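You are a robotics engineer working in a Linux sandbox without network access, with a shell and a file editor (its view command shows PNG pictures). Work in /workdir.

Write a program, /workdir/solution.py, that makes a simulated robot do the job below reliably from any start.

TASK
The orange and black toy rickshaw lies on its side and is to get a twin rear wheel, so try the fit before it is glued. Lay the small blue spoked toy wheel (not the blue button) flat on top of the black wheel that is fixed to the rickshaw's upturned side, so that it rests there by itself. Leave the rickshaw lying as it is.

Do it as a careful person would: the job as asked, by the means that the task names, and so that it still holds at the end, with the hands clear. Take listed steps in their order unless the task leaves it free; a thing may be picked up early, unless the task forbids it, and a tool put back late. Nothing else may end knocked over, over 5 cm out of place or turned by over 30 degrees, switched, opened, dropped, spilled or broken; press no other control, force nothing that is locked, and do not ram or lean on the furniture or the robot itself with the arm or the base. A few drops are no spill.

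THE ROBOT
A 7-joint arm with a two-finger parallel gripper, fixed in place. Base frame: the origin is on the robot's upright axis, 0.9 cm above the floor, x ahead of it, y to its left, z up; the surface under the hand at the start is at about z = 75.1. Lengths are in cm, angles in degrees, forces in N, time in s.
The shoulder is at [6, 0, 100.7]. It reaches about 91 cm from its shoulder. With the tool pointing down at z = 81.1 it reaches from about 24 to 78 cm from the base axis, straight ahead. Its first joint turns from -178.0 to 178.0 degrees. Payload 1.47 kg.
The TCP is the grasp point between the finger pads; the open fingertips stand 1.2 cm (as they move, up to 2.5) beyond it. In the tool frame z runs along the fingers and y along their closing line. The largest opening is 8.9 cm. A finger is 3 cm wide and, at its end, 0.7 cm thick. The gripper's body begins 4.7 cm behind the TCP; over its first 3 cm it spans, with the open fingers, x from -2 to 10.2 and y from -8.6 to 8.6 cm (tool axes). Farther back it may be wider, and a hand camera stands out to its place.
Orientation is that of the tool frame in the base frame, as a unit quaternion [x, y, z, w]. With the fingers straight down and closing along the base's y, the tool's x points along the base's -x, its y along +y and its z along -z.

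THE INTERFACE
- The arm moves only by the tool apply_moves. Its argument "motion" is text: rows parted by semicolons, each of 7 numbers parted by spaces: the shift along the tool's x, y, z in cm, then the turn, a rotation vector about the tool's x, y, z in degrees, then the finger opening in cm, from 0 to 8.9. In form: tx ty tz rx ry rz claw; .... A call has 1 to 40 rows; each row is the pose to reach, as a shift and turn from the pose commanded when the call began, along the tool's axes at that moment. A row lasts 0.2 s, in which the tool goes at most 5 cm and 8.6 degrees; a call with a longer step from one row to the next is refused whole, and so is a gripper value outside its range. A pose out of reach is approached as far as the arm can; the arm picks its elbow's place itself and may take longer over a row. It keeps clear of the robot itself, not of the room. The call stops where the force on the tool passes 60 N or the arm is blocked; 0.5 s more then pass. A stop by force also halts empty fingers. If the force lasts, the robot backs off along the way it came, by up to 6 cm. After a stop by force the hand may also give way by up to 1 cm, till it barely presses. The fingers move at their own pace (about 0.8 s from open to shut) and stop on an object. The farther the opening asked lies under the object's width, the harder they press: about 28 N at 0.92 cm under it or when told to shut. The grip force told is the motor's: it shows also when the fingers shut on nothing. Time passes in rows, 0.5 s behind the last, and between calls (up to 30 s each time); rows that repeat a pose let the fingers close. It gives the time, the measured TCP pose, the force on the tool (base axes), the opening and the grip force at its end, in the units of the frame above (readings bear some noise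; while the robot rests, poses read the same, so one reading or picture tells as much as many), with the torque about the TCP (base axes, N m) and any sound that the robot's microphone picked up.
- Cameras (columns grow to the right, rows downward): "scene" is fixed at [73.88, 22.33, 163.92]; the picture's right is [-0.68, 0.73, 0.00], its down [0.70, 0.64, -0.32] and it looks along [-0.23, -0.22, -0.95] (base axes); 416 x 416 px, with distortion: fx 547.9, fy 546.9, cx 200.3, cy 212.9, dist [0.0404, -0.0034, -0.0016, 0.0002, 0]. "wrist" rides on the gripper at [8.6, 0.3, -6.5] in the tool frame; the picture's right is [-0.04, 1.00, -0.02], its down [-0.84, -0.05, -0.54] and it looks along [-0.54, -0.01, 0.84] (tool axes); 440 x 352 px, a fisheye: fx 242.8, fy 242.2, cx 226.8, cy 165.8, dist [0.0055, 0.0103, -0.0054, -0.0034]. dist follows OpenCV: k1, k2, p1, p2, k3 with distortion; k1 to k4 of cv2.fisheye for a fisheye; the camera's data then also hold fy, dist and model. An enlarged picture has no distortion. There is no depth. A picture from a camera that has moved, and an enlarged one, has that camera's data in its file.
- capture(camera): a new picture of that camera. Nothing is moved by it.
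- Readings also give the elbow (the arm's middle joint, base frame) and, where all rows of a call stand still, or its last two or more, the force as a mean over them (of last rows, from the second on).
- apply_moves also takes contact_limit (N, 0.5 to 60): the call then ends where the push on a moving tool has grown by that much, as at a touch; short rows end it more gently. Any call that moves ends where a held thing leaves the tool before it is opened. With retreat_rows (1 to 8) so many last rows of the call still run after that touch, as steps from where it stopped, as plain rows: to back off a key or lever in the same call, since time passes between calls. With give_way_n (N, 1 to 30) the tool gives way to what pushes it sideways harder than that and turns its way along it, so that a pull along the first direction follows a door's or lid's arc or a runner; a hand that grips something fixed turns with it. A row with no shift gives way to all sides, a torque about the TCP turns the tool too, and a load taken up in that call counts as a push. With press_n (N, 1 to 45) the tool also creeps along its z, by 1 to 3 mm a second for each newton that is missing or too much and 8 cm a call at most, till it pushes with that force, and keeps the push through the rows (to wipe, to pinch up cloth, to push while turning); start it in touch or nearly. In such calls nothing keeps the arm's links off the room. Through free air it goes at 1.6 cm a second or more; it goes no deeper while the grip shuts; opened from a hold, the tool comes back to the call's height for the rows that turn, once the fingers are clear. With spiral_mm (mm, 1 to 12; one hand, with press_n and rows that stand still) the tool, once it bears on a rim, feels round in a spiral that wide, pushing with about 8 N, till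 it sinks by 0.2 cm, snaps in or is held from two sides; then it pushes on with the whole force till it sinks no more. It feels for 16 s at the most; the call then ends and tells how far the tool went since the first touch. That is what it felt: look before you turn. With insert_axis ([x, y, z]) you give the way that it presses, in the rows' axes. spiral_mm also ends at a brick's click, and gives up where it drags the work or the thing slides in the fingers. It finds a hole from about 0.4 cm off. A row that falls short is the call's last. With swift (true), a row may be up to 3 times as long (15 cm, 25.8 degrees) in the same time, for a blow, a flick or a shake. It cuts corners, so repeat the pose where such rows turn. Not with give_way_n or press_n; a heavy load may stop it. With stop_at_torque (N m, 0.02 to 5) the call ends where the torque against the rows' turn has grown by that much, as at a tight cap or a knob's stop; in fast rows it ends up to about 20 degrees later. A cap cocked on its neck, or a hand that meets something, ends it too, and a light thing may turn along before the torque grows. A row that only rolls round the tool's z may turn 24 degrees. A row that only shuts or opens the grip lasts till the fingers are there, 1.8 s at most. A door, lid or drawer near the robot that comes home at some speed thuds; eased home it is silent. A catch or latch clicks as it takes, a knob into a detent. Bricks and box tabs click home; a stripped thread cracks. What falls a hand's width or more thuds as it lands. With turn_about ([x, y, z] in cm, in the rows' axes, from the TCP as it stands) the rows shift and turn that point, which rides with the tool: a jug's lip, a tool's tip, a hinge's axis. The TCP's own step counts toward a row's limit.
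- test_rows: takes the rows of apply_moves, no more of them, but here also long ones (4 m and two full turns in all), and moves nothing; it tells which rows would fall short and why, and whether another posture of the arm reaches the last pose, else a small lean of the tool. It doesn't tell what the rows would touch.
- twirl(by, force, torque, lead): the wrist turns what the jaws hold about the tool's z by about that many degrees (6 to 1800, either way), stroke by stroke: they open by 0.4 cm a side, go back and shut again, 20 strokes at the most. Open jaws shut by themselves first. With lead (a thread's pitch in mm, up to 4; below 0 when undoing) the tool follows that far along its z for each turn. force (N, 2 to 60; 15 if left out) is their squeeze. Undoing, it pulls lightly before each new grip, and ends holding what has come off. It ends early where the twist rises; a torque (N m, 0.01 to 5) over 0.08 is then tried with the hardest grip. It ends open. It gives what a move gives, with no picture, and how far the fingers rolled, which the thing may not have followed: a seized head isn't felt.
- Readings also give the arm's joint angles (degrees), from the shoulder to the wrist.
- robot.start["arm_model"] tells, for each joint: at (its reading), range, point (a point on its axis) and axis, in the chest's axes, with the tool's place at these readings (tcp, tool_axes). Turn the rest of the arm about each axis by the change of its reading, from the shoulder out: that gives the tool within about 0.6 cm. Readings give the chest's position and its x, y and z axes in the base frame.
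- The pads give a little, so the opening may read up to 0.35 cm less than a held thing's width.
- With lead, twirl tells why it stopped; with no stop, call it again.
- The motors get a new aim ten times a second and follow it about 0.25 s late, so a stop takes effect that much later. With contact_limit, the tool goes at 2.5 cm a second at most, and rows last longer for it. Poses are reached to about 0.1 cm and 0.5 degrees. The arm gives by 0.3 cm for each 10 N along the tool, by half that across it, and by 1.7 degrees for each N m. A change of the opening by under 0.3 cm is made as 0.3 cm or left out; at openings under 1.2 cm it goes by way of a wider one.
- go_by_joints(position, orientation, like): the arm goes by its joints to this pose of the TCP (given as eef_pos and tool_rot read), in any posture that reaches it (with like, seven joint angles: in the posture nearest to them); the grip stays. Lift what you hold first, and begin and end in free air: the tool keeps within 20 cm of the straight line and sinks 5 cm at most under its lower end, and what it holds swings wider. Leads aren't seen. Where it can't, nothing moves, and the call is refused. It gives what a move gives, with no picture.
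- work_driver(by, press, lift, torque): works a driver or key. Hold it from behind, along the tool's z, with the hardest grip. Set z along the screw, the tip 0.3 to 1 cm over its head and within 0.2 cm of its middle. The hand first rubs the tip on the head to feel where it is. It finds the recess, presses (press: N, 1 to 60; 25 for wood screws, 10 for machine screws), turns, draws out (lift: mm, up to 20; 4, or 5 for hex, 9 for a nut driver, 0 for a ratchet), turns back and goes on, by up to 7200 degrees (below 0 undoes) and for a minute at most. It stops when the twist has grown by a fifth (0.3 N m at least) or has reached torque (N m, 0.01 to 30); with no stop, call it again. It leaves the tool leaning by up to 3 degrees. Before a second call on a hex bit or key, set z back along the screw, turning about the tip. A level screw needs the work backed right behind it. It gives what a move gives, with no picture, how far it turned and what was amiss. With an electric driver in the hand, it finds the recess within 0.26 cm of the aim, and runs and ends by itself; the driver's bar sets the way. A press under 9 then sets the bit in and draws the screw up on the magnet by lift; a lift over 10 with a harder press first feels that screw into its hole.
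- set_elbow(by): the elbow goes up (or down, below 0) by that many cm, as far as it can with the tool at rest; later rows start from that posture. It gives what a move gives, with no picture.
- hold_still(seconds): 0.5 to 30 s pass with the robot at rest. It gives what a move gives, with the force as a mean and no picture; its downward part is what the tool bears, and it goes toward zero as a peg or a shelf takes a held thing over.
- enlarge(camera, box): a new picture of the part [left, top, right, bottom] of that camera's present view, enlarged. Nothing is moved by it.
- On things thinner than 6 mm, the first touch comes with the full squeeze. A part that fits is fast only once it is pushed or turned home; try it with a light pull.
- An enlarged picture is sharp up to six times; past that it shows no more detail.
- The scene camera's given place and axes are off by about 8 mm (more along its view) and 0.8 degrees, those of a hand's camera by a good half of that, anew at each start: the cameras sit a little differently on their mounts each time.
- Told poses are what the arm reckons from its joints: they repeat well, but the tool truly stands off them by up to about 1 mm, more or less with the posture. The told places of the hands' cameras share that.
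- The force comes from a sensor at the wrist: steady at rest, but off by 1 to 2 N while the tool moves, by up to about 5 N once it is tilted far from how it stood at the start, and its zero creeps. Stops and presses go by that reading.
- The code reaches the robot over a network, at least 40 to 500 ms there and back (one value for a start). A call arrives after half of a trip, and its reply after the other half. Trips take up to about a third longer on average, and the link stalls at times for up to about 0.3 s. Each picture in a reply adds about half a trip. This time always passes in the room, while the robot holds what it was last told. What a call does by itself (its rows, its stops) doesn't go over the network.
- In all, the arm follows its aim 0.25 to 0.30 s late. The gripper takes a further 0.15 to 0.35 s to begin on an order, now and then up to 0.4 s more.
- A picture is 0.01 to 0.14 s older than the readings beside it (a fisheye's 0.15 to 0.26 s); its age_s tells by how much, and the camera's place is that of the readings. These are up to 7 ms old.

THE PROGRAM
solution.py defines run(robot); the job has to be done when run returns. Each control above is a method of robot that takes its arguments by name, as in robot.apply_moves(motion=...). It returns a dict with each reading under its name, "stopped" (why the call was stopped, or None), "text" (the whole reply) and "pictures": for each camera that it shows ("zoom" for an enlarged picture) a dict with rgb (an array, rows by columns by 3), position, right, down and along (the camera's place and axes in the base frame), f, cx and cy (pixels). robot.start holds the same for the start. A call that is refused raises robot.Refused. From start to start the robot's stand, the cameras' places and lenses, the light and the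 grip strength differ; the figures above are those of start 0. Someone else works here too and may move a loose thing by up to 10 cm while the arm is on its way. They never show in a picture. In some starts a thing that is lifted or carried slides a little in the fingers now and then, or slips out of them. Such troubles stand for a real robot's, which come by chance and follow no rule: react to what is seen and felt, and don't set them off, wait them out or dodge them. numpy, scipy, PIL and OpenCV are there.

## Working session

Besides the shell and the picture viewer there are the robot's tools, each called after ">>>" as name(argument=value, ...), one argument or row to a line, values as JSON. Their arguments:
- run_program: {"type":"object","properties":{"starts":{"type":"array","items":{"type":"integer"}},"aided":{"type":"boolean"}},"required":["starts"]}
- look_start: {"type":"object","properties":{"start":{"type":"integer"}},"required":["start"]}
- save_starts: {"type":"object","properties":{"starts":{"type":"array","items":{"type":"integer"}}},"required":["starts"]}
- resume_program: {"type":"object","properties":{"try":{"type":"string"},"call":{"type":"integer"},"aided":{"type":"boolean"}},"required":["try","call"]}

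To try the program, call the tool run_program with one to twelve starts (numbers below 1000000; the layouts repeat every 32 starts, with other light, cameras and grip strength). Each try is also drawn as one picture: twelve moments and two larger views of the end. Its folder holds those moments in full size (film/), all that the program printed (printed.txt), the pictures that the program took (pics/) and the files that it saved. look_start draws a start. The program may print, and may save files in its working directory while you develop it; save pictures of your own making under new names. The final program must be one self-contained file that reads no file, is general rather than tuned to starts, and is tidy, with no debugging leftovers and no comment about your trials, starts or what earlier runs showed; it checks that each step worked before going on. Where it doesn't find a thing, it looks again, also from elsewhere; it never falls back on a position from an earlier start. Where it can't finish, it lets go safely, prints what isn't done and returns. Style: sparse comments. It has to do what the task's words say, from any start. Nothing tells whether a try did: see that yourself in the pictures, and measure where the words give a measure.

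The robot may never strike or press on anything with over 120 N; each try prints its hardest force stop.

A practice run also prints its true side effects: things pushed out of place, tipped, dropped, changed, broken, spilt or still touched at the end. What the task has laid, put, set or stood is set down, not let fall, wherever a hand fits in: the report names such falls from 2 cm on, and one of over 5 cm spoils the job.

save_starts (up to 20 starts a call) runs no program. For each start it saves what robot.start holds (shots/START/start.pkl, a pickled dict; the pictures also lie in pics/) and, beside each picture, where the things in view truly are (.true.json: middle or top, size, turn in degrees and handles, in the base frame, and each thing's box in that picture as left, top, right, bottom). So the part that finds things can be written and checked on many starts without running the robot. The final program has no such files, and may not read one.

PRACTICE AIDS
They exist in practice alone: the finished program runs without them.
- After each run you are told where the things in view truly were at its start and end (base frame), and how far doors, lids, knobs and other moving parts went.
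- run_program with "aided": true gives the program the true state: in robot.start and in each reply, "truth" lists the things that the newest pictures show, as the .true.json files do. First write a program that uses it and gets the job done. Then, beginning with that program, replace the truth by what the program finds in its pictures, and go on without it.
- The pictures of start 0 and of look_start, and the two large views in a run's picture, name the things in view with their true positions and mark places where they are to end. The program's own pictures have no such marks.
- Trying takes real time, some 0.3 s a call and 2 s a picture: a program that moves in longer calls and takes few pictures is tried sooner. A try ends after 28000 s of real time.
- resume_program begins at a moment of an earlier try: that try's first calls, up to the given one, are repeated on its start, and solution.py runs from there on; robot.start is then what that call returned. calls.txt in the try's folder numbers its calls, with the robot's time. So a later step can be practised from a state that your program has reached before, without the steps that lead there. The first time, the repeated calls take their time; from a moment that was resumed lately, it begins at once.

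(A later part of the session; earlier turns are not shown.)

View /workdir/pics/sc0.png

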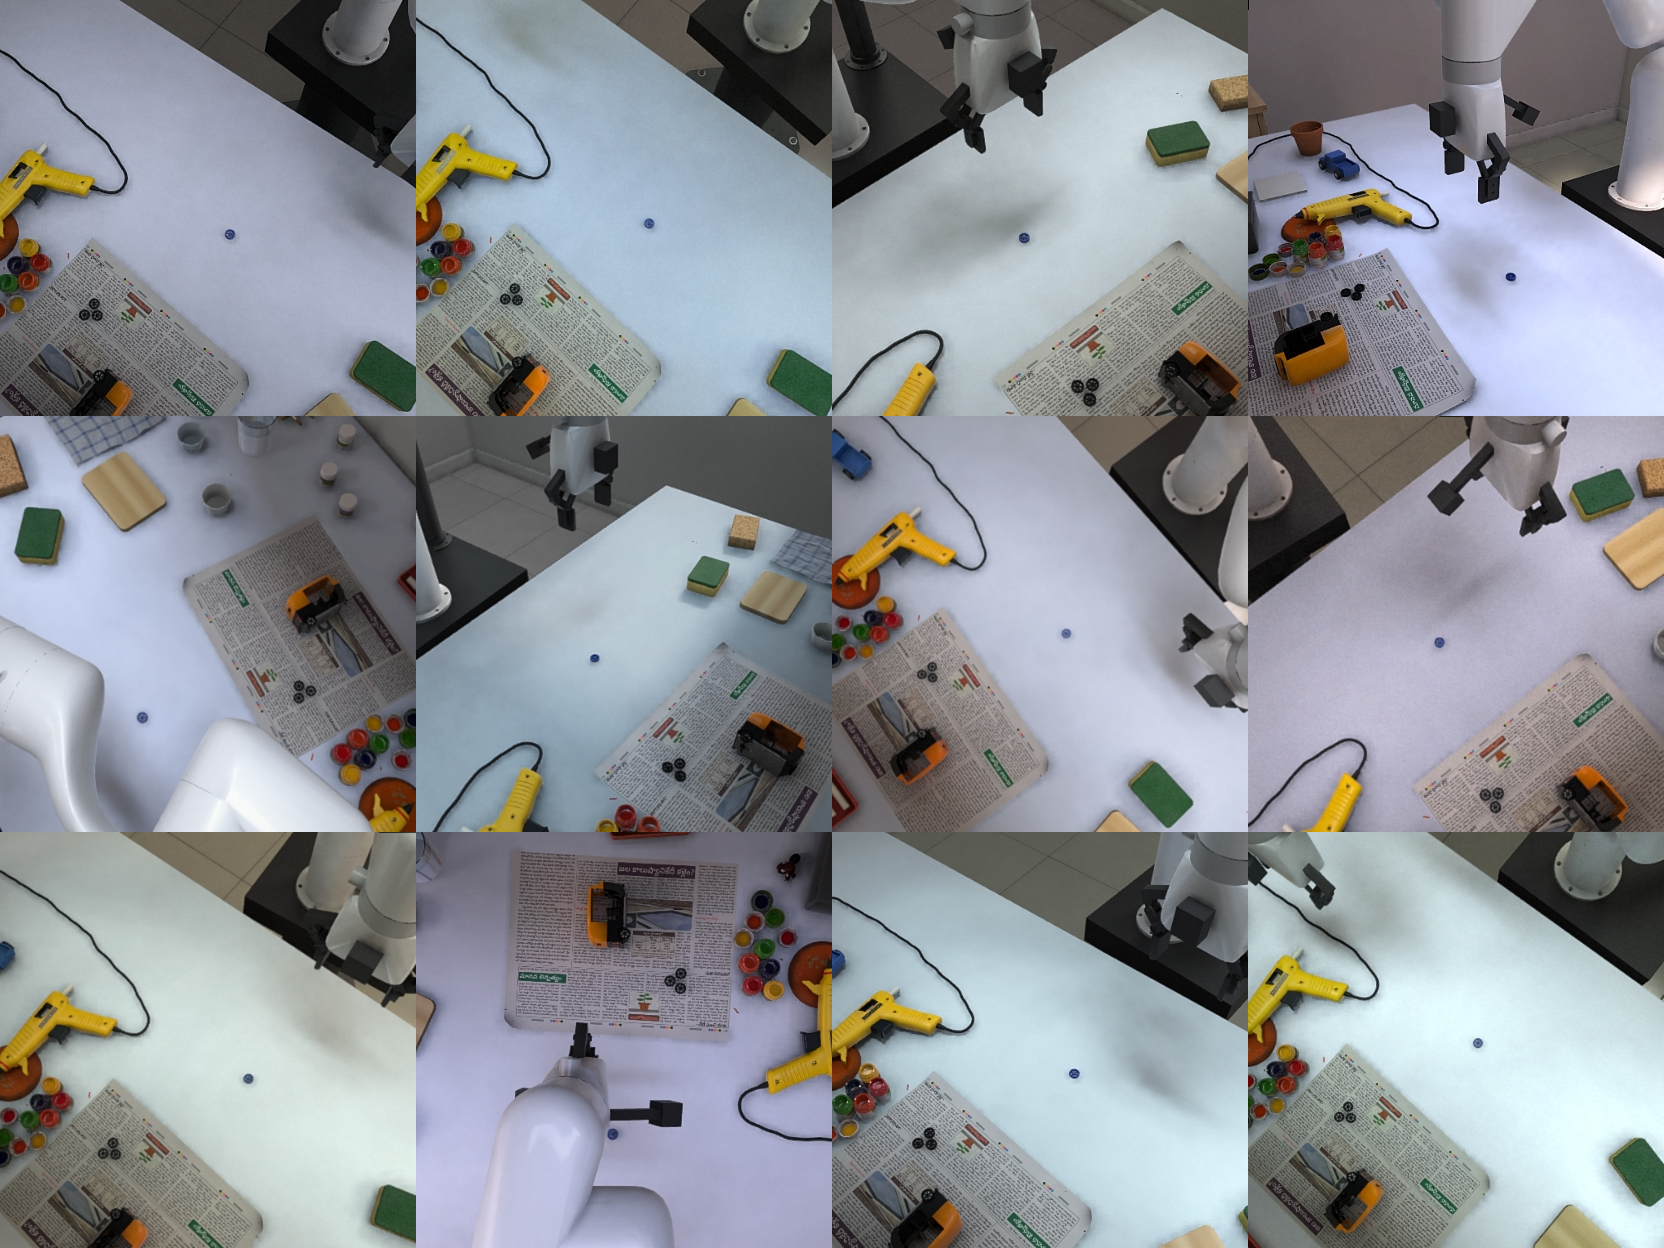

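View /workdir/pics/wr0.png

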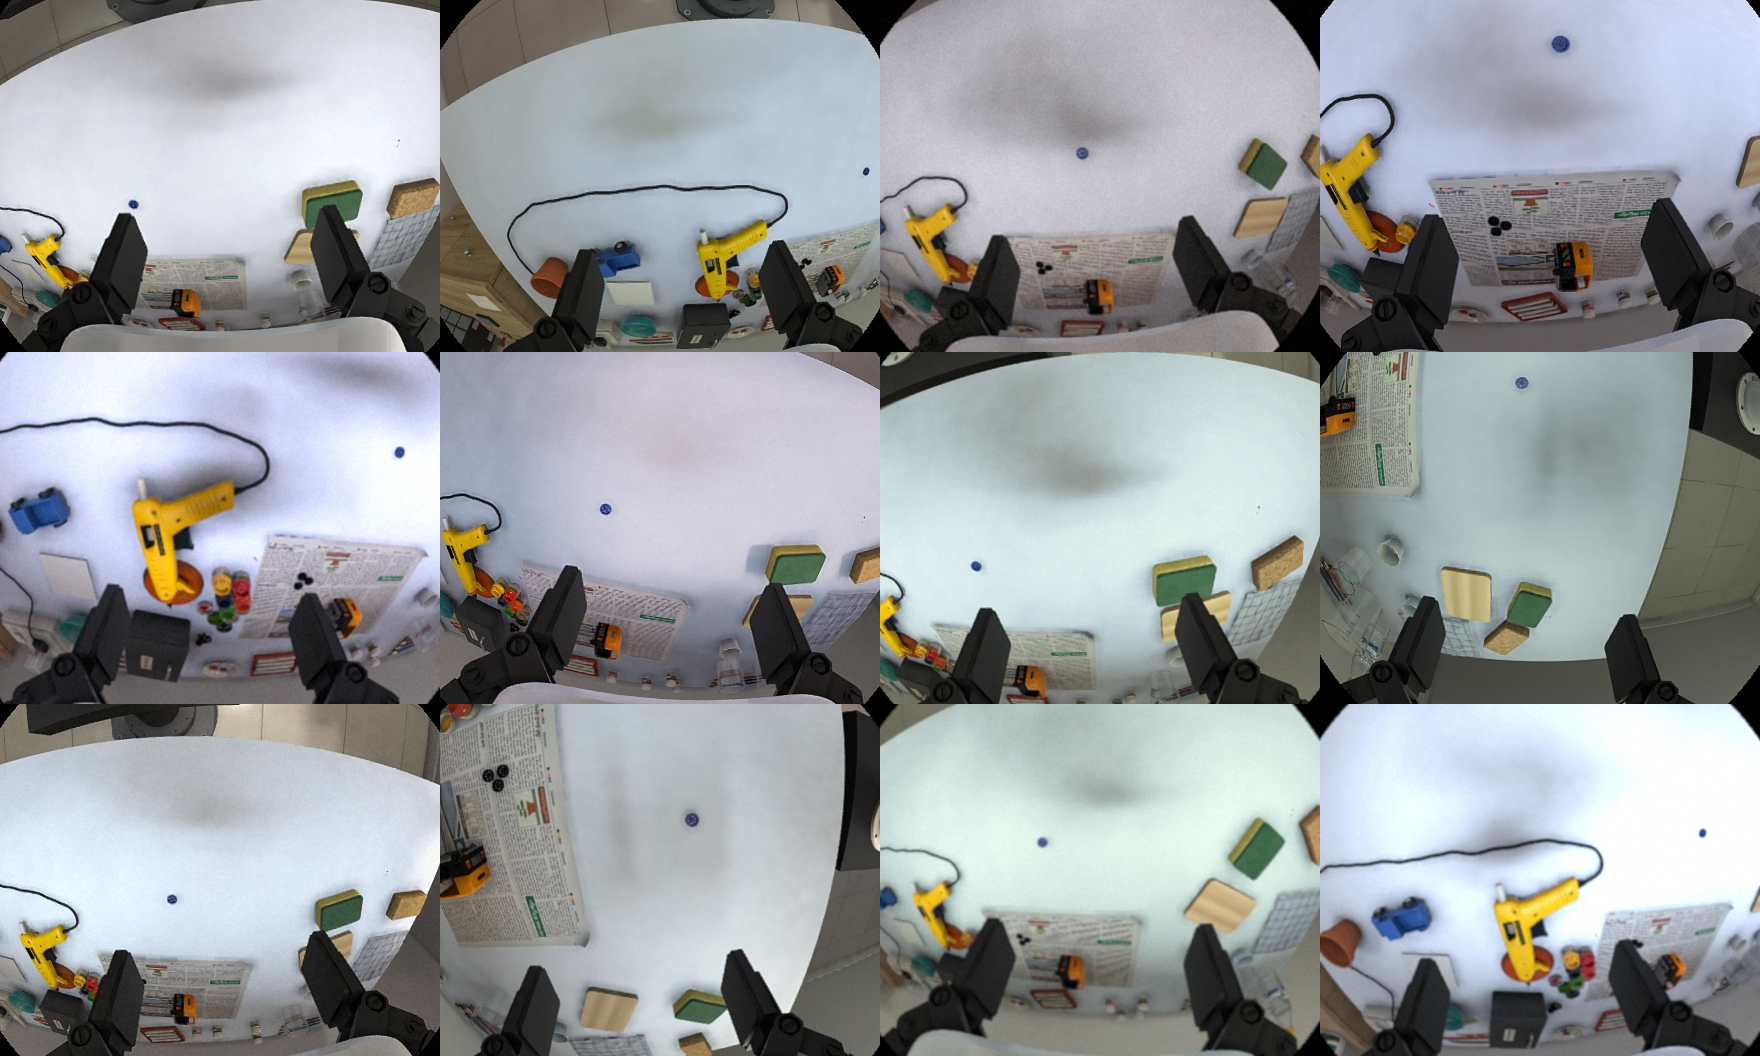

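View /workdir/pics/sc1.png

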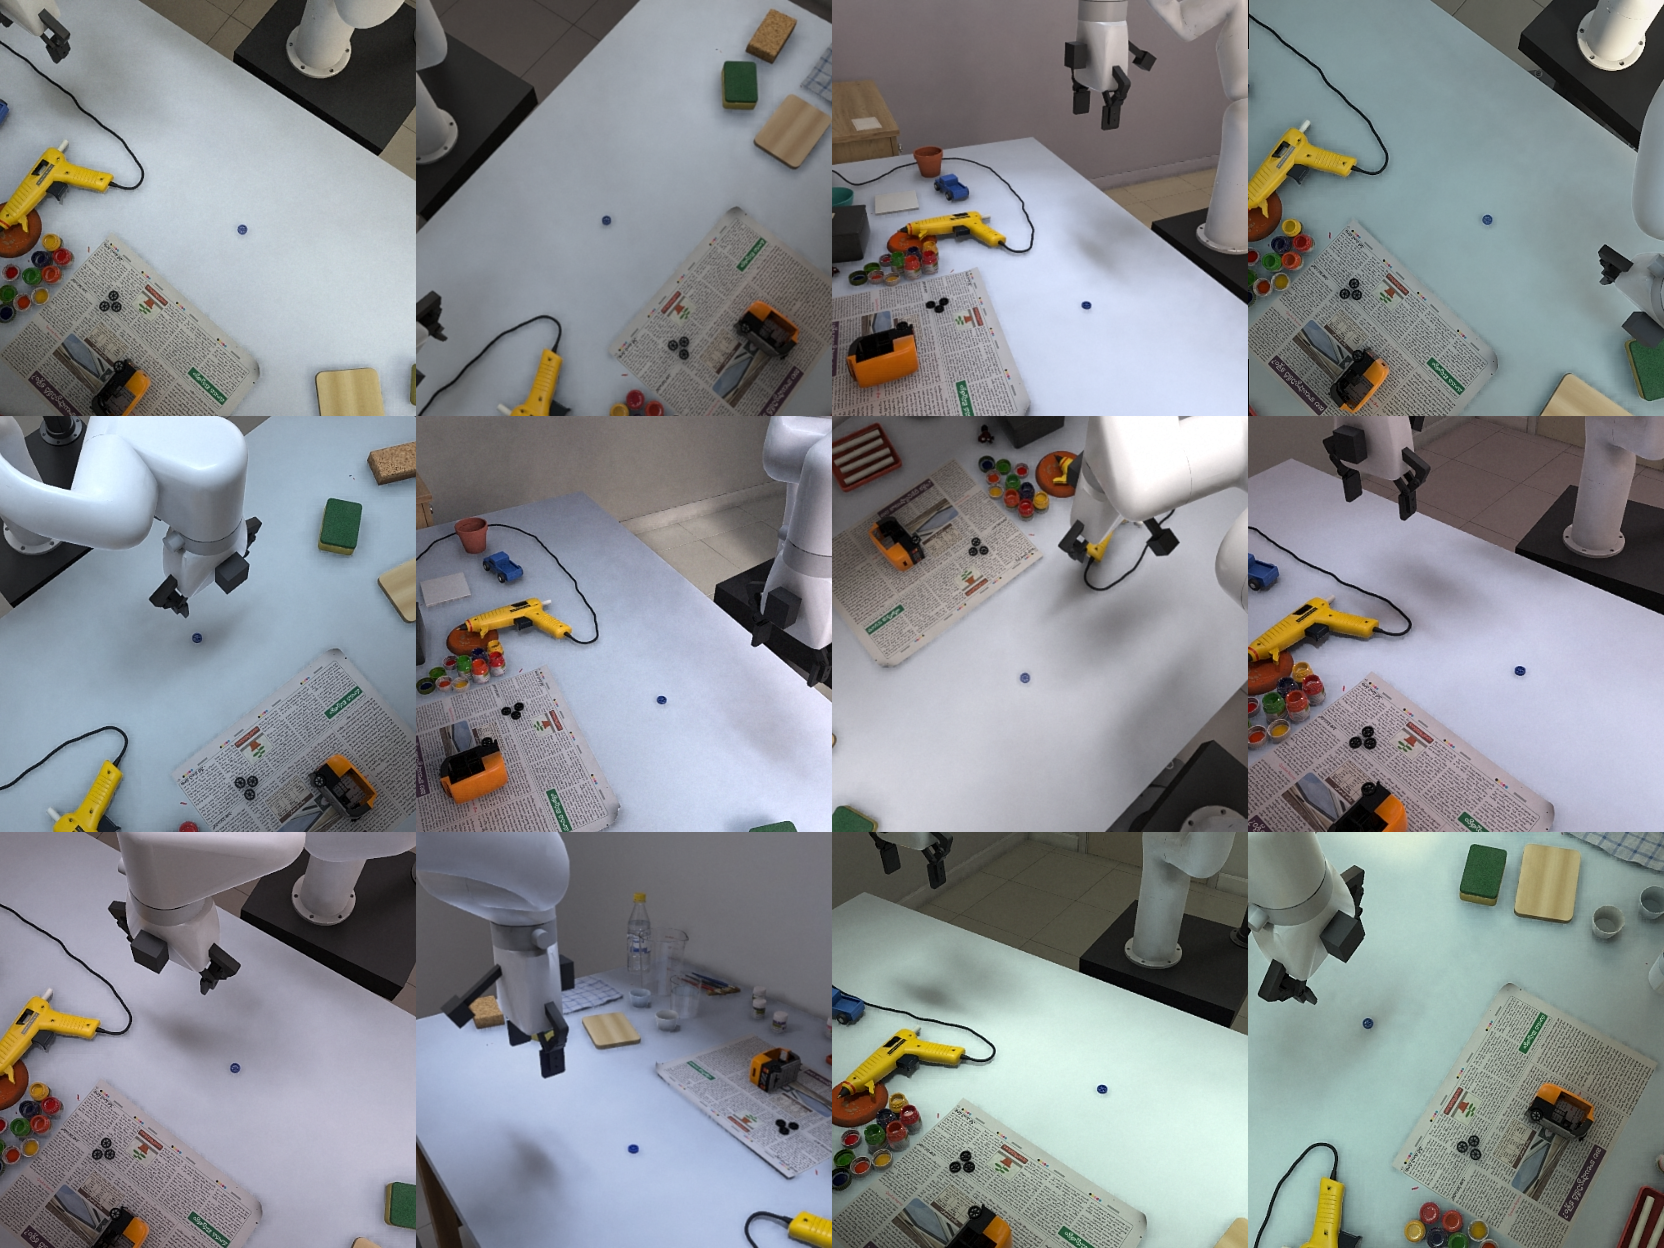

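View /workdir/pics/sc2.png

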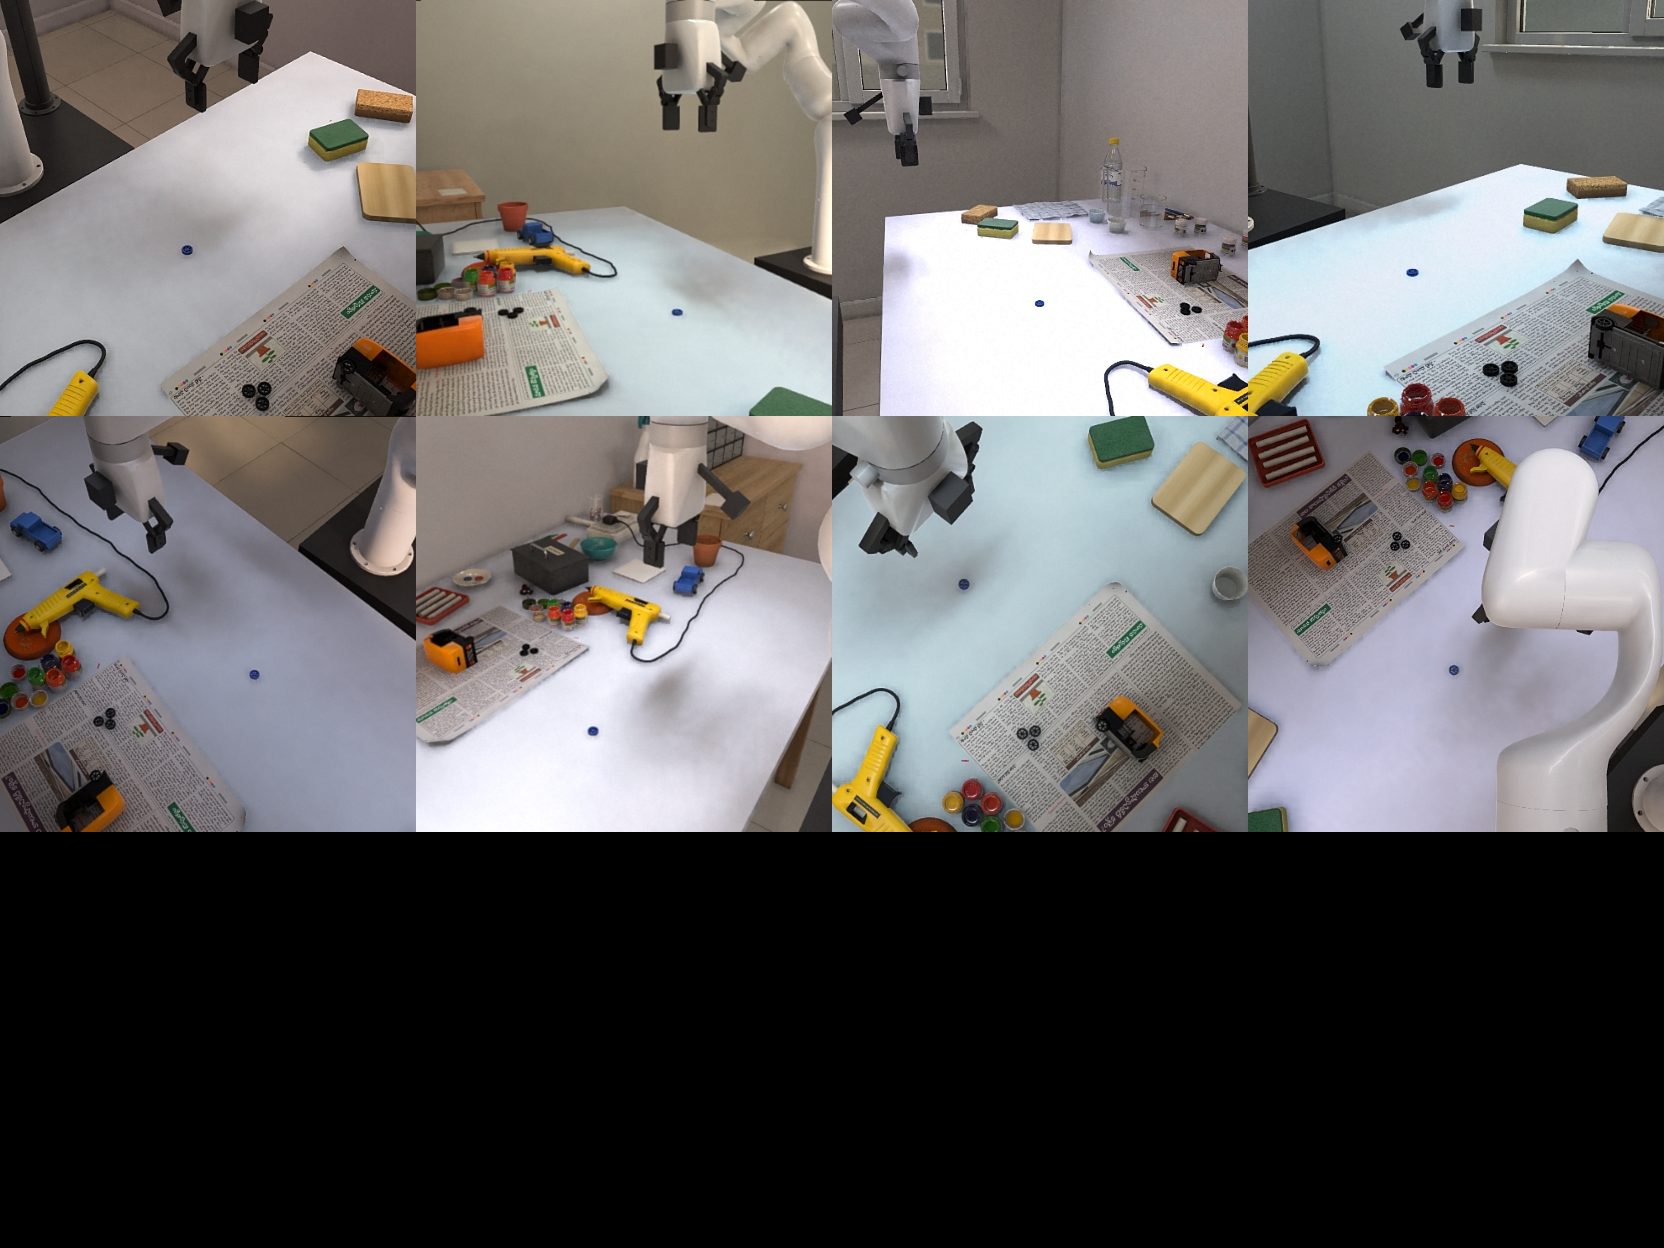

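```bash
cd /workdir; cat > t2.py <<'E'
import pickle,json,numpy as np
from scipy.spatial.transform import Rotation as R
np.set_printoptions(precision=2,suppress=True,linewidth=200)
for i in range(32):
    s=pickle.load(open(f'shots/{i}/start.pkl','rb'))
    p=s['pictures']['wrist'];Rt=R.from_quat(s['tool_rot']).as_matrix()
    q=s['pictures']['scene']
    print(i,Rt.T@(p['position']-s['eef_pos']),Rt.T@p['along'],Rt.T@p['right'],p['f'],p['rgb'].shape,p.get('model'),q['f'],q['rgb'].shape,q.get('model'),s['joint angles'],s['chest position'])
E
python3 t2.py
```

```text
0 [ 8.68  0.24 -6.58] [-0.54 -0.01  0.84] [-0.04  1.   -0.02] 242.8 (352, 440, 3) fisheye 547.9 (416, 416, 3) radial [43.5, -16.2, -3.1, 133.0, -1.1, 63.2, -139.0] [-0.0, -0.0, 100.71]
1 [ 9.51 -0.56 -6.54] [-0.49 -0.04  0.87] [-0.06  1.    0.01] 228.3 (352, 440, 3) fisheye 522.1 (416, 416, 3) radial [-31.7, 1.7, -5.3, 109.0, 0.1, 69.4, 142.9] [-0.01, 0.01, 100.71]
2 [ 8.55  0.17 -6.41] [-0.47  0.01  0.88] [-0.08  1.   -0.06] 223.3 (352, 440, 3) fisheye 576.7 (416, 416, 3) radial [94.7, -41.9, -65.3, 125.4, -38.4, 78.3, -134.4] [-0.0, -0.02, 100.7]
3 [ 8.36 -0.45 -6.05] [-0.56  0.02  0.83] [-0.04  1.   -0.05] 245.6 (352, 440, 3) fisheye 491.5 (416, 416, 3) radial [110.0, -35.4, -87.4, 115.7, -37.8, 70.6, -142.4] [0.0, 0.0, 100.7]
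4 [ 9.3  -0.47 -6.49] [-0.51  0.04  0.86] [ 0.06  1.   -0.01] 229.5 (352, 440, 3) fisheye 584.2 (416, 416, 3) radial [-123.8, -61.3, 74.9, 109.8, 58.0, 93.1, 121.5] [-0.01, -0.01, 100.7]
5 [ 9.   -0.69 -6.43] [-0.5  -0.02  0.87] [0.07 1.   0.07] 238.2 (352, 440, 3) fisheye 476.7 (416, 416, 3) radial [66.2, -26.5, -34.4, 134.0, -15.7, 69.2, -139.6] [-0.01, -0.01, 100.71]
6 [ 9.11 -0.18 -6.58] [-0.46  0.04  0.89] [-0.06  1.   -0.07] 236.0 (352, 440, 3) fisheye 504.1 (416, 416, 3) radial [42.4, -17.8, -0.5, 132.6, -0.3, 65.2, -137.9] [-0.0, 0.01, 100.71]
7 [ 9.36 -0.23 -6.38] [-0.46  0.06  0.89] [ 0.12  0.99 -0.01] 237.2 (352, 440, 3) fisheye 552.4 (416, 416, 3) radial [-59.2, -4.1, -0.9, 111.9, 0.0, 72.1, 119.9] [0.01, 0.0, 100.71]
8 [ 9.16  0.16 -6.45] [-0.47  0.05  0.88] [-0.05  1.   -0.08] 224.7 (352, 440, 3) fisheye 525.2 (416, 416, 3) radial [63.8, -33.1, -30.7, 133.9, -16.7, 76.0, -138.4] [0.02, -0.0, 100.69]
9 [ 9.05  0.56 -6.05] [-0.45  0.05  0.89] [-0.04  1.   -0.08] 239.1 (352, 440, 3) fisheye 567.0 (416, 416, 3) radial [-85.3, 6.9, -0.3, 106.1, 0.0, 67.0, 94.4] [-0.0, -0.0, 100.71]
10 [ 8.52  0.52 -6.32] [-0.55 -0.07  0.84] [-0.02  1.    0.06] 234.4 (352, 440, 3) fisheye 551.4 (416, 416, 3) radial [59.0, -14.8, -24.6, 119.2, -6.3, 74.4, -143.2] [-0.01, 0.02, 100.71]
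11 [ 8.31  0.36 -6.03] [-0.47  0.07  0.88] [-0.04  0.99 -0.1 ] 225.1 (352, 440, 3) fisheye 521.6 (416, 416, 3) radial [-32.9, 1.6, -1.9, 110.0, 0.1, 68.4, 145.3] [0.0, -0.0, 100.7]
12 [ 8.84 -0.38 -6.36] [-0.44  0.06  0.89] [-0.03  1.   -0.08] 220.5 (352, 440, 3) fisheye 507.2 (416, 416, 3) radial [-44.2, 1.9, 7.9, 110.1, -0.3, 68.0, 143.7] [-0.0, 0.01, 100.69]
13 [ 8.95  0.31 -6.34] [-0.56  0.04  0.83] [-0.04  1.   -0.08] 236.2 (352, 440, 3) fisheye 526.4 (416, 416, 3) radial [-37.2, 1.6, -1.5, 107.5, 0.1, 70.9, 141.3] [0.0, -0.0, 100.71]
14 [ 8.97  0.28 -6.47] [-0.46 -0.02  0.89] [-0.04  1.    0.  ] 238.8 (352, 440, 3) fisheye 444.0 (416, 416, 3) radial [64.3, -53.6, -47.6, 127.1, -36.6, 94.3, -151.9] [0.0, 0.01, 100.7]
15 [ 8.93  0.13 -6.56] [-0.53  0.02  0.85] [0.07 1.   0.03] 242.3 (352, 440, 3) fisheye 545.8 (416, 416, 3) radial [29.9, 2.3, 6.9, 111.6, -0.3, 66.1, -143.1] [-0.0, -0.0, 100.69]
16 [ 9.    0.53 -6.13] [-0.56  0.01  0.83] [0.07 1.   0.03] 233.1 (352, 440, 3) fisheye 523.4 (416, 416, 3) radial [91.5, -35.9, -64.7, 126.0, -33.5, 74.2, -138.0] [0.0, -0.0, 100.71]
17 [ 8.72  0.48 -6.48] [-0.52 -0.03  0.85] [0.04 1.   0.06] 216.4 (352, 440, 3) fisheye 507.0 (416, 416, 3) radial [33.7, -1.6, 0.2, 121.2, -0.1, 60.4, -146.0] [0.0, 0.01, 100.71]
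18 [ 8.64  0.15 -6.56] [-0.5  -0.01  0.86] [0.04 1.   0.03] 233.7 (352, 440, 3) fisheye 525.6 (416, 416, 3) radial [-6.9, 2.3, -17.1, 116.0, 0.8, 61.8, 155.6] [0.0, -0.01, 100.71]
19 [ 8.69  0.21 -6.59] [-0.58 -0.06  0.82] [-0.07  1.    0.02] 231.3 (352, 440, 3) fisheye 531.1 (416, 416, 3) radial [-26.6, -1.5, -0.7, 115.8, 0.0, 65.6, 152.7] [-0.01, -0.01, 100.7]
20 [ 9.02 -0.52 -6.35] [-0.58  0.03  0.81] [0.1  0.99 0.04] 234.7 (352, 440, 3) fisheye 511.1 (416, 416, 3) radial [-97.5, -46.1, 62.5, 120.0, 39.8, 86.6, 132.7] [0.0, -0.0, 100.69]
21 [ 9.18  0.21 -6.31] [-0.58  0.02  0.81] [0.07 1.   0.03] 244.6 (352, 440, 3) fisheye 500.9 (416, 416, 3) radial [57.5, -29.5, -29.1, 144.7, -15.6, 62.5, -140.9] [0.01, -0.01, 100.7]
22 [ 9.49 -0.42 -6.47] [-0.53 -0.04  0.85] [-0.07  1.    0.  ] 238.3 (352, 440, 3) fisheye 499.3 (416, 416, 3) radial [-31.1, 1.2, -5.4, 106.2, 0.1, 72.7, 143.4] [-0.01, 0.0, 100.69]
23 [ 8.43 -0.12 -6.15] [-0.55  0.    0.84] [-0.05  1.   -0.04] 232.6 (352, 440, 3) fisheye 561.4 (416, 416, 3) radial [89.3, -35.7, -62.6, 117.8, -31.6, 81.9, -143.3] [-0.01, -0.0, 100.68]
24 [ 8.95 -0.2  -6.16] [-0.5   0.04  0.87] [ 0.06  1.   -0.01] 245.2 (352, 440, 3) fisheye 556.2 (416, 416, 3) radial [98.0, -28.5, -62.7, 117.4, -25.7, 77.8, -135.8] [0.02, -0.01, 100.7]
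25 [ 9.32 -0.55 -6.13] [-0.48  0.06  0.88] [ 0.1   0.99 -0.02] 244.3 (352, 440, 3) fisheye 499.0 (416, 416, 3) radial [78.4, -47.2, -55.6, 122.2, -37.2, 89.3, -145.7] [-0.0, -0.0, 100.7]
26 [ 9.15 -0.61 -6.45] [-0.53 -0.02  0.85] [0.01 1.   0.03] 226.0 (352, 440, 3) fisheye 408.8 (416, 416, 3) radial [49.0, -14.6, 0.5, 129.3, 0.2, 65.3, -130.6] [-0.02, 0.02, 100.69]
27 [ 8.47 -0.61 -6.34] [-0.46  0.02  0.89] [-0.02  1.   -0.03] 222.8 (352, 440, 3) fisheye 532.6 (416, 416, 3) radial [46.3, -8.5, 0.3, 120.5, 0.0, 67.9, -133.4] [-0.01, 0.0, 100.69]
28 [ 9.13 -0.24 -6.29] [-0.56 -0.01  0.83] [-0.06  1.   -0.03] 226.7 (352, 440, 3) fisheye 490.4 (416, 416, 3) radial [-12.9, 2.5, -16.0, 115.0, 0.8, 62.5, 150.7] [0.01, -0.01, 100.71]
29 [ 8.64 -0.08 -6.27] [-0.49 -0.05  0.87] [-0.02  1.    0.05] 245.1 (352, 440, 3) fisheye 481.8 (416, 416, 3) radial [-98.7, -47.4, 62.2, 119.2, 40.5, 88.1, 131.9] [0.01, 0.01, 100.69]
30 [ 9.29 -0.37 -6.25] [-0.51  0.03  0.86] [ 0.03  1.   -0.02] 228.4 (352, 440, 3) fisheye 578.4 (416, 416, 3) radial [89.3, -48.2, -61.6, 118.7, -40.9, 89.4, -141.2] [-0.01, -0.0, 100.68]
31 [ 8.55 -0.58 -6.4 ] [-0.53 -0.05  0.85] [-0.08  1.    0.01] 240.0 (352, 440, 3) fisheye 512.2 (416, 416, 3) radial [83.3, 62.2, -115.3, 123.1, 53.1, 93.6, 132.6] [0.0, 0.0, 100.71]
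```

```bash
cd /workdir; cat > solution.py <<'E'
import numpy as np, cv2, pickle
from scipy.spatial.transform import Rotation as Rot
np.set_printoptions(precision=2,suppress=True,linewidth=200)

def att(az,lean,roll=0):
    base=np.array([[1,0,0],[0,-1,0],[0,0,-1.]])
    return Rot.from_euler('z',az,degrees=True).as_matrix()@Rot.from_euler('y',-lean,degrees=True).as_matrix()@base@Rot.from_euler('z',roll,degrees=True).as_matrix()

def proj(pic,P):
    d=np.array(P)-pic['position']; c=np.array([d@pic['right'],d@pic['down'],d@pic['along']])
    r=np.hypot(c[0],c[1]); th=np.arctan2(r,c[2]); k=pic['dist']
    td=th*(1+k[0]*th**2+k[1]*th**4+k[2]*th**6+k[3]*th**8)
    return np.array([pic['cx']+pic['f']*td*c[0]/r,pic['cy']+pic['fy']*td*c[1]/r])

def run(robot):
    st={'r':robot.start}; log=[]
    def show(n,r):
        st['r']=r
        print(n,r['clock'],r['eef_pos'],r['tool_rot'],r['ft_force'],r['gripper_width'],r['gripper_force'],r['joint angles'],r['stopped'],list(r.get('pictures',{})))
    def rows(p,R,g):
        r=st['r'];R0=Rot.from_quat(r['tool_rot']).as_matrix()
        d=R0.T@(np.array(p)-r['eef_pos']);w=Rot.from_matrix(R0.T@R).as_rotvec(degrees=True)
        n=int(max(1,np.ceil(np.linalg.norm(d)/3),np.ceil(np.linalg.norm(w)/7)))
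        return ';'.join(' '.join('%.3f'%v for v in [*(d*k/n),*(w*k/n),g]) for k in range(1,n+1))
    def move(p,R,g,**k):
        r=robot.apply_moves(motion=rows(p,R,g),**k); print('want',np.array(p),Rot.from_matrix(R).as_quat());show('move',r); return r
    def look(P,h=40):
        r=robot.capture(camera='wrist');pic=r['pictures']['wrist'];u,v=proj(pic,P)
        z=robot.enlarge(camera='wrist',box=[int(u-h),int(v-h),int(u+h),int(v+h)])
        log.append((r,z,[int(u-h),int(v-h),int(u+h),int(v+h)]))
        return r,z
    tr=robot.start['truth'];print(tr)
    B=np.array([51.8,8.9,75.6]);K=np.array([82,10,80.2])
    az=np.degrees(np.arctan2(B[1],B[0]-6))
    r=robot.go_by_joints(position=[B[0],B[1],97],orientation=list(Rot.from_matrix(att(az,20)).as_quat()),like=[az,0,0,110,0,50,0]);show('j',r);print(r['text'])
    r,z=look(B);print(r['text']);print(z['text']);print(z.keys(),{k:(v if k!='rgb' else v.shape) for k,v in z['pictures']['zoom'].items()})
    r=move(B+[0,0,8],att(az,15),4);look(B);print(r['text'])
    move(B+[0,0,4],att(az,15),2.5);look(B)
    move(B+[0,0,4],att(az,15),1.7);look(B,60)
    z=robot.enlarge(camera='scene',box=[190,190,270,270])
    move(B+[0,0,18],att(az,15),8.9)
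    az=np.degrees(np.arctan2(K[1],K[0]-6))
    move(K+[-12,-1,16],att(az,20),8.9);look(K,60)
    move(K+[-6,-1,8],att(az,20),8.9);look(K)
    for l in (6,8,10,12,14,16,20):
        r=robot.test_rows(motion=rows(K+[0,0,3],att(az,l),8.9));print(l,r['text'])
    print(r.keys())
    move(K+[0,0,5],att(az,20),8.9);look(K,60);look(K)
    z=robot.enlarge(camera='scene',box=[60,330,145,415])
    move(K+[-12,-1,16],att(az,20),8.9)
    pickle.dump(log,open('log.pkl','wb'))
E
```

```text
(no output)
```

>>> run_program(
  starts=[0],
  aided=true,
)

```text
start 0: the program crashed; ended at 13 s after 17 calls; force stops 0; side effects: none; picture: runs/004_start0/film.png
truly, at the start (base frame, cm): toy wheel middle [51.8, 8.9, 75.4], turned -84.0 degrees; toy wheel middle [82.0, 10.0, 79.9], turned -74.0 degrees; sponge middle [52.6, 41.5, 76.8]; wooden plaque middle [65.6, 43.1, 75.7], turned -101.0 degrees
truly, at the end (base frame, cm): toy wheel middle [51.8, 8.9, 75.4], turned -84.0 degrees; toy wheel middle [82.0, 10.0, 79.9], turned -74.0 degrees; toy wheel middle [76.3, 2.4, 75.4], turned -59.0 degrees; toy wheel middle [75.3, 0.7, 75.4], turned -84.0 degrees; toy wheel middle [77.6, 0.8, 75.4], turned -34.0 degrees; toy rickshaw middle [85.1, 12.7, 77.6], turned 4.0 degrees; newspaper middle [80.9, 10.5, 75.2], its own corners [[67.5, 26.5, 77.4], [67.9, -7.4, 75.8], [95.3, -6.4, 75.1], [93.9, 28.5, 75.6]], 100% lying open; red paint jar middle [76.6, -9.9, 77.0], turned -112.0 degrees; orange paint jar middle [79.9, -9.0, 77.0], turned -119.0 degrees; yellow paint jar middle [76.2, -13.1, 77.0], turned -144.0 degrees; yellow paint jar cap middle [83.7, -8.1, 75.8], turned -84.0 degrees; blue paint jar middle [79.3, -12.2, 77.0], turned -154.0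 degrees; green paint jar middle [82.3, -11.1, 77.0], turned -146.0 degrees; orange paint jar cap middle [86.5, -9.5, 75.8], turned -84.0 degrees; glue gun stand middle [77.1, -18.9, 78.1], turned to 0.0 degrees (shut 0.0, open 80.0); glue gun trigger middle [69.2, -19.5, 77.2], slid to -0.0 (shut 0.0, open 1.4)
truly, parts that move: glue gun trigger slides from 0 (shut) to 14 (open) mm: -0 at the start, -0 to -0 on the way, -0 at the end; glue gun stand turns from 0 (shut) to 80 (open) degrees: 0 at the start, 0 to 0 on the way, 0 at the end
 0.0], [0.0, 0.0, 1.0]]
taken
5.38 times; it has an f, cx and cy of its own
dict_keys(['stopped', 'text', '5.38 times; it has an f, cx and cy of its own', 'truth', 'pictures']) {'position': array([ 57.61,   9.82, 106.12]), 'right': array([ 0.14, -0.99,  0.  ]), 'down': array([-0.96, -0.14,  0.22]), 'along': array([-0.22, -0.04, -0.97]), 'f': 1305.7, 'cx': 224.0, 'cy': 269.1, 'age_s': 0.191, 'rgb': (440, 440, 3)}
want [51.8  8.9 83.6] [ 0.99  0.09  0.13 -0.01]
move 5.4 [51.79, 8.86, 83.56] [0.987, 0.095, 0.129, -0.011] [0.0, 1.2, -0.5] 3.95 0.1 [10.0, 4.1, 0.9, 141.9, -0.7, 19.0, 0.6] None []
clock: 5.4
eef_pos: [51.79, 8.86, 83.56]
tool_rot: [0.987, 0.095, 0.129, -0.011]
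ft_force: [0.0, 1.2, -0.5]
torque: [-0.16, -0.04, -0.05]
gripper_width: 3.95
gripper_force: 0.1
joint angles: [10.0, 4.1, 0.9, 141.9, -0.7, 19.0, 0.6]
elbow: [13.19, 1.4, 129.49]
joints allow a turn about the tool's z of: [180.0, -180.0]
chest position: [0.01, -0.0, 100.71]
chest axes: [[1.0, 0.0, -0.0001], [0.0, 1.0, 0.0], [0.0001, 0.0, 1.0]]
want [51.8  8.9 79.6] [ 0.99  0.09  0.13 -0.01]
move 6.9 [51.78, 8.96, 79.65] [0.987, 0.094, 0.127, -0.015] [0.1, 0.7, 0.1] 2.48 0.0 [9.9, 10.5, 1.1, 142.3, 0.3, 12.4, -0.3] None []
want [51.8  8.9 79.6] [ 0.99  0.09  0.13 -0.01]
move 8.6 [51.78, 8.92, 79.6] [0.987, 0.096, 0.13, -0.011] [0.0, 0.8, -0.1] 1.68 0.0 [10.6, 10.6, 0.4, 142.6, -1.0, 11.8, 0.9] None []
want [51.8  8.9 93.6] [ 0.99  0.09  0.13 -0.01]
move 10.7 [51.66, 8.83, 93.67] [0.986, 0.097, 0.133, -0.014] [0.2, 0.8, -0.1] 8.89 0.1 [9.9, -8.4, 1.0, 136.5, 0.5, 36.6, -0.6] None []
want [70.   9.  96.2] [ 0.98  0.06  0.17 -0.01]
move 12.7 [70.05, 8.94, 96.06] [0.983, 0.062, 0.171, -0.012] [0.4, 0.8, -0.7] 8.89 0.1 [8.3, 21.0, -0.3, 97.4, -0.1, 42.0, 0.8] None []
Traceback (most recent call last):
  File "solution.py", line 43, in run
    move(K+[-12,-1,16],att(az,20),8.9);look(K,60)
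                                       ~~~~^^^^^^
  File "solution.py", line 29, in look
    z=robot.enlarge(camera='wrist',box=[int(u-h),int(v-h),int(u+h),int(v+h)])
Refused: -7 is not a number from 0 to 352
```

```bash
cd /workdir; sed -i 's/u,v=proj(pic,P)$/u,v=proj(pic,P);u=np.clip(u,h,440-h);v=np.clip(v,h,352-h)/; s/print(tr)/pass/; s/;print(r\[.text.\])//g; s/;print(z\[.text.\]);print(z.keys.*$//' solution.py; ls runs/004_start0 runs/004_start0/pics; cat runs/004_start0/pics/*zoom.json | head -c 1500
```

```text
runs/004_start0:
calls.txt
film
film.png
pics
printed.txt
solution.py

runs/004_start0/pics:
000_scene.json
000_scene.png
000_wrist.json
000_wrist.png
002_wrist.json
002_wrist.png
003_zoom.json
003_zoom.png
006_wrist.json
006_wrist.png
007_zoom.json
007_zoom.png
009_wrist.json
009_wrist.png
010_zoom.json
010_zoom.png
012_wrist.json
012_wrist.png
013_zoom.json
013_zoom.png
014_zoom.json
014_zoom.png
018_wrist.json
018_wrist.png
{"position": [57.61, 9.82, 106.12], "right": [0.1443, -0.9896, 0.0033], "down": [-0.9649, -0.14, 0.2226], "along": [-0.2198, -0.0353, -0.9749], "f": 1305.7, "cx": 224.0, "cy": 269.1, "age_s": 0.191}{"position": [58.32, 9.94, 92.22], "right": [0.1461, -0.9892, 0.0097], "down": [-0.9417, -0.1361, 0.3076], "along": [-0.303, -0.054, -0.9515], "f": 1301.4, "cx": 229.8, "cy": 135.0, "age_s": 0.198}{"position": [58.4, 9.96, 88.25], "right": [0.1461, -0.9892, 0.0024], "down": [-0.9398, -0.1381, 0.3125], "along": [-0.3088, -0.048, -0.9499], "f": 1272.6, "cx": 218.7, "cy": -1.6, "age_s": 0.199}{"position": [58.39, 10.01, 88.21], "right": [0.1463, -0.9892, 0.0093], "down": [-0.9417, -0.1363, 0.3076], "along": [-0.303, -0.0538, -0.9515], "f": 819.9, "cx": 219.1, "cy": 62.6, "age_s": 0.194}{"position": [73.88, 22.33, 163.92], "right": [-0.679, 0.7341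, 0.0], "down": [0.6957, 0.6435, -0.3194], "along": [-0.2345, -0.2169, -0.9476], "f": 2844.9, "cx": 54.0, "cy": 118.9, "age_s": 0.036}
```

>>> run_program(
  starts=[0],
  aided=true,
)

```text
start 0: the program ran to its end; ended at 20 s after 34 calls; force stops 0; side effects: none; picture: runs/005_start0/film.png
truly, at the start (base frame, cm): toy wheel middle [51.8, 8.9, 75.4], turned -84.0 degrees; toy wheel middle [82.0, 10.0, 79.9], turned -74.0 degrees; sponge middle [52.6, 41.5, 76.8]; wooden plaque middle [65.6, 43.1, 75.7], turned -101.0 degrees
truly, at the end (base frame, cm): toy wheel middle [51.8, 8.9, 75.4], turned -84.0 degrees; toy wheel middle [82.0, 10.0, 79.9], turned -74.0 degrees; toy wheel middle [76.3, 2.4, 75.4], turned -59.0 degrees; toy wheel middle [75.3, 0.7, 75.4], turned -84.0 degrees; toy wheel middle [77.6, 0.8, 75.4], turned -34.0 degrees; toy rickshaw middle [85.1, 12.7, 77.6], turned 4.0 degrees; newspaper middle [80.9, 10.5, 75.2], its own corners [[67.5, 26.5, 77.4], [67.9, -7.4, 75.8], [95.3, -6.4, 75.1], [93.9, 28.5, 75.6]], 100% lying open; red paint jar middle [76.6, -9.9, 77.0], turned -112.0 degrees; orange paint jar middle [79.9, -9.0, 77.0], turned -119.0 degrees; yellow paint jar middle [76.2, -13.1, 77.0], turned -144.0 degrees; yellow paint jar cap middle [83.7, -8.1, 75.8], turned -84.0 degrees; blue paint jar middle [79.3, -12.2, 77.0], turned -154.0 degrees; green paint jar middle [82.3, -11.1, 77.0], turned -146.0 degrees; orange paint jar cap middle [86.5, -9.5, 75.8], turned -84.0 degrees; glue gun stand middle [77.1, -18.9, 78.1], turned to 0.0 degrees (shut 0.0, open 80.0); glue gun trigger middle [69.2, -19.5, 77.2], slid to -0.0 (shut 0.0, open 1.4)
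truly, parts that move: glue gun trigger slides from 0 (shut) to 14 (open) mm: -0 at the start, -0 to -0 on the way, -0 at the end; glue gun stand turns from 0 (shut) to 80 (open) degrees: 0 at the start, 0 to 0 on the way, 0 at the end
j 3.5 [51.81, 8.91, 96.97] [0.98, 0.093, 0.174, -0.016] [0.1, 0.9, -0.1] 8.89 0.1 [10.3, -13.3, 0.7, 137.6, 0.2, 35.6, 0.0] None []
want [51.8  8.9 83.6] [ 0.99  0.09  0.13 -0.01]
move 5.5 [51.83, 8.89, 83.64] [0.987, 0.094, 0.128, -0.014] [-0.2, 1.0, -0.3] 3.95 0.1 [10.0, 4.2, 1.0, 141.7, 0.4, 19.4, -0.4] None []
want [51.8  8.9 79.6] [ 0.99  0.09  0.13 -0.01]
move 6.9 [51.72, 8.94, 79.56] [0.987, 0.096, 0.129, -0.011] [0.2, 0.9, -0.1] 2.48 0.0 [10.6, 10.6, 0.4, 142.6, -1.3, 11.9, 1.1] None []
want [51.8  8.9 79.6] [ 0.99  0.09  0.13 -0.01]
move 8.6 [51.84, 8.83, 79.63] [0.986, 0.095, 0.133, -0.014] [0.2, 0.8, -0.1] 1.68 0.0 [9.9, 10.5, 0.9, 142.8, -0.3, 11.3, 0.1] None []
want [51.8  8.9 93.6] [ 0.99  0.09  0.13 -0.01]
move 10.7 [51.74, 8.92, 93.67] [0.987, 0.095, 0.128, -0.011] [0.2, 0.8, -0.3] 8.89 0.1 [10.0, -7.9, 1.1, 135.7, 0.0, 37.4, 0.1] None []
want [70.   9.  96.2] [ 0.98  0.06  0.17 -0.01]
move 12.8 [70.08, 9.05, 96.1] [0.983, 0.065, 0.171, -0.011] [0.7, 0.7, -0.7] 8.89 0.1 [8.3, 21.0, -0.2, 97.4, -0.2, 41.8, 0.6] None []
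want [76.   9.  88.2] [ 0.98  0.06  0.17 -0.01]
move 14.7 [76.05, 9.12, 88.26] [0.982, 0.066, 0.176, -0.011] [-0.2, 1.0, -0.3] 8.89 0.0 [7.5, 37.4, -0.2, 85.4, 0.1, 36.9, -0.3] None []
6 would fall short: row 3 (row 3: the arm is stretched; short by 1.3 cm and 2.0 degrees; no clear posture reaches the last pose from here; it does with the tool turned by [24.0, -18.0, 2.0] degrees about the base axes)
8 would fall short: row 3 (row 3: the arm is stretched; short by 0.8 cm and 1.0 degrees; no clear posture reaches the last pose from here; it does with the tool turned by [2.0, -15.0, 0.0] degrees about the base axes)
10 every row is in reach
12 every row is in reach
14 every row is in reach
16 every row is in reach
20 every row is in reach
dict_keys(['stopped', 'text', 'every row is in reach', 'truth', 'pictures'])
want [82.  10.  85.2] [ 0.98  0.06  0.17 -0.01]
move 17.2 [81.97, 10.02, 85.2] [0.983, 0.065, 0.174, -0.014] [0.4, 1.1, -0.8] 8.89 0.2 [7.3, 54.0, 0.1, 61.7, 0.3, 44.2, -0.4] None []
want [70.   9.  96.2] [ 0.98  0.06  0.17 -0.01]
move 20.0 [69.99, 9.06, 96.2] [0.983, 0.062, 0.172, -0.011] [0.0, 1.1, -0.4] 8.89 0.0 [8.3, 20.7, -0.2, 97.7, -0.4, 41.8, 1.2] None []
```

```bash
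cd /workdir; cat > mos.py <<'E'
import sys,cv2,numpy as np,os
def mos(files,out,cols=4,w=400):
    ims=[]
    for f in files:
        im=cv2.imread(f) if isinstance(f,str) else f
        s=w/max(im.shape[:2]); im=cv2.resize(im,None,fx=s,fy=s,interpolation=cv2.INTER_AREA if s<1 else cv2.INTER_CUBIC)
        c=np.zeros((w,w,3),np.uint8); c[:im.shape[0],:im.shape[1]]=im[:w,:w]
        if isinstance(f,str): cv2.putText(c,f.split('/')[-3][-12:]+' '+os.path.basename(f)[:-4],(3,14),0,0.45,(0,255,0),1)
        ims.append(c)
    while len(ims)%cols: ims.append(ims[0]*0)
    cv2.imwrite(out,np.vstack([np.hstack(ims[i:i+cols]) for i in range(0,len(ims),cols)]))
if __name__=='__main__':
    mos(sys.argv[3:],'/workdir/pics/m.png',int(sys.argv[1]),int(sys.argv[2]))
E
ls runs/005_start0/pics/*.png | wc -l; python3 mos.py 4 400 $(ls runs/005_start0/pics/*.png | tail -n 16)
```

```text
20
```

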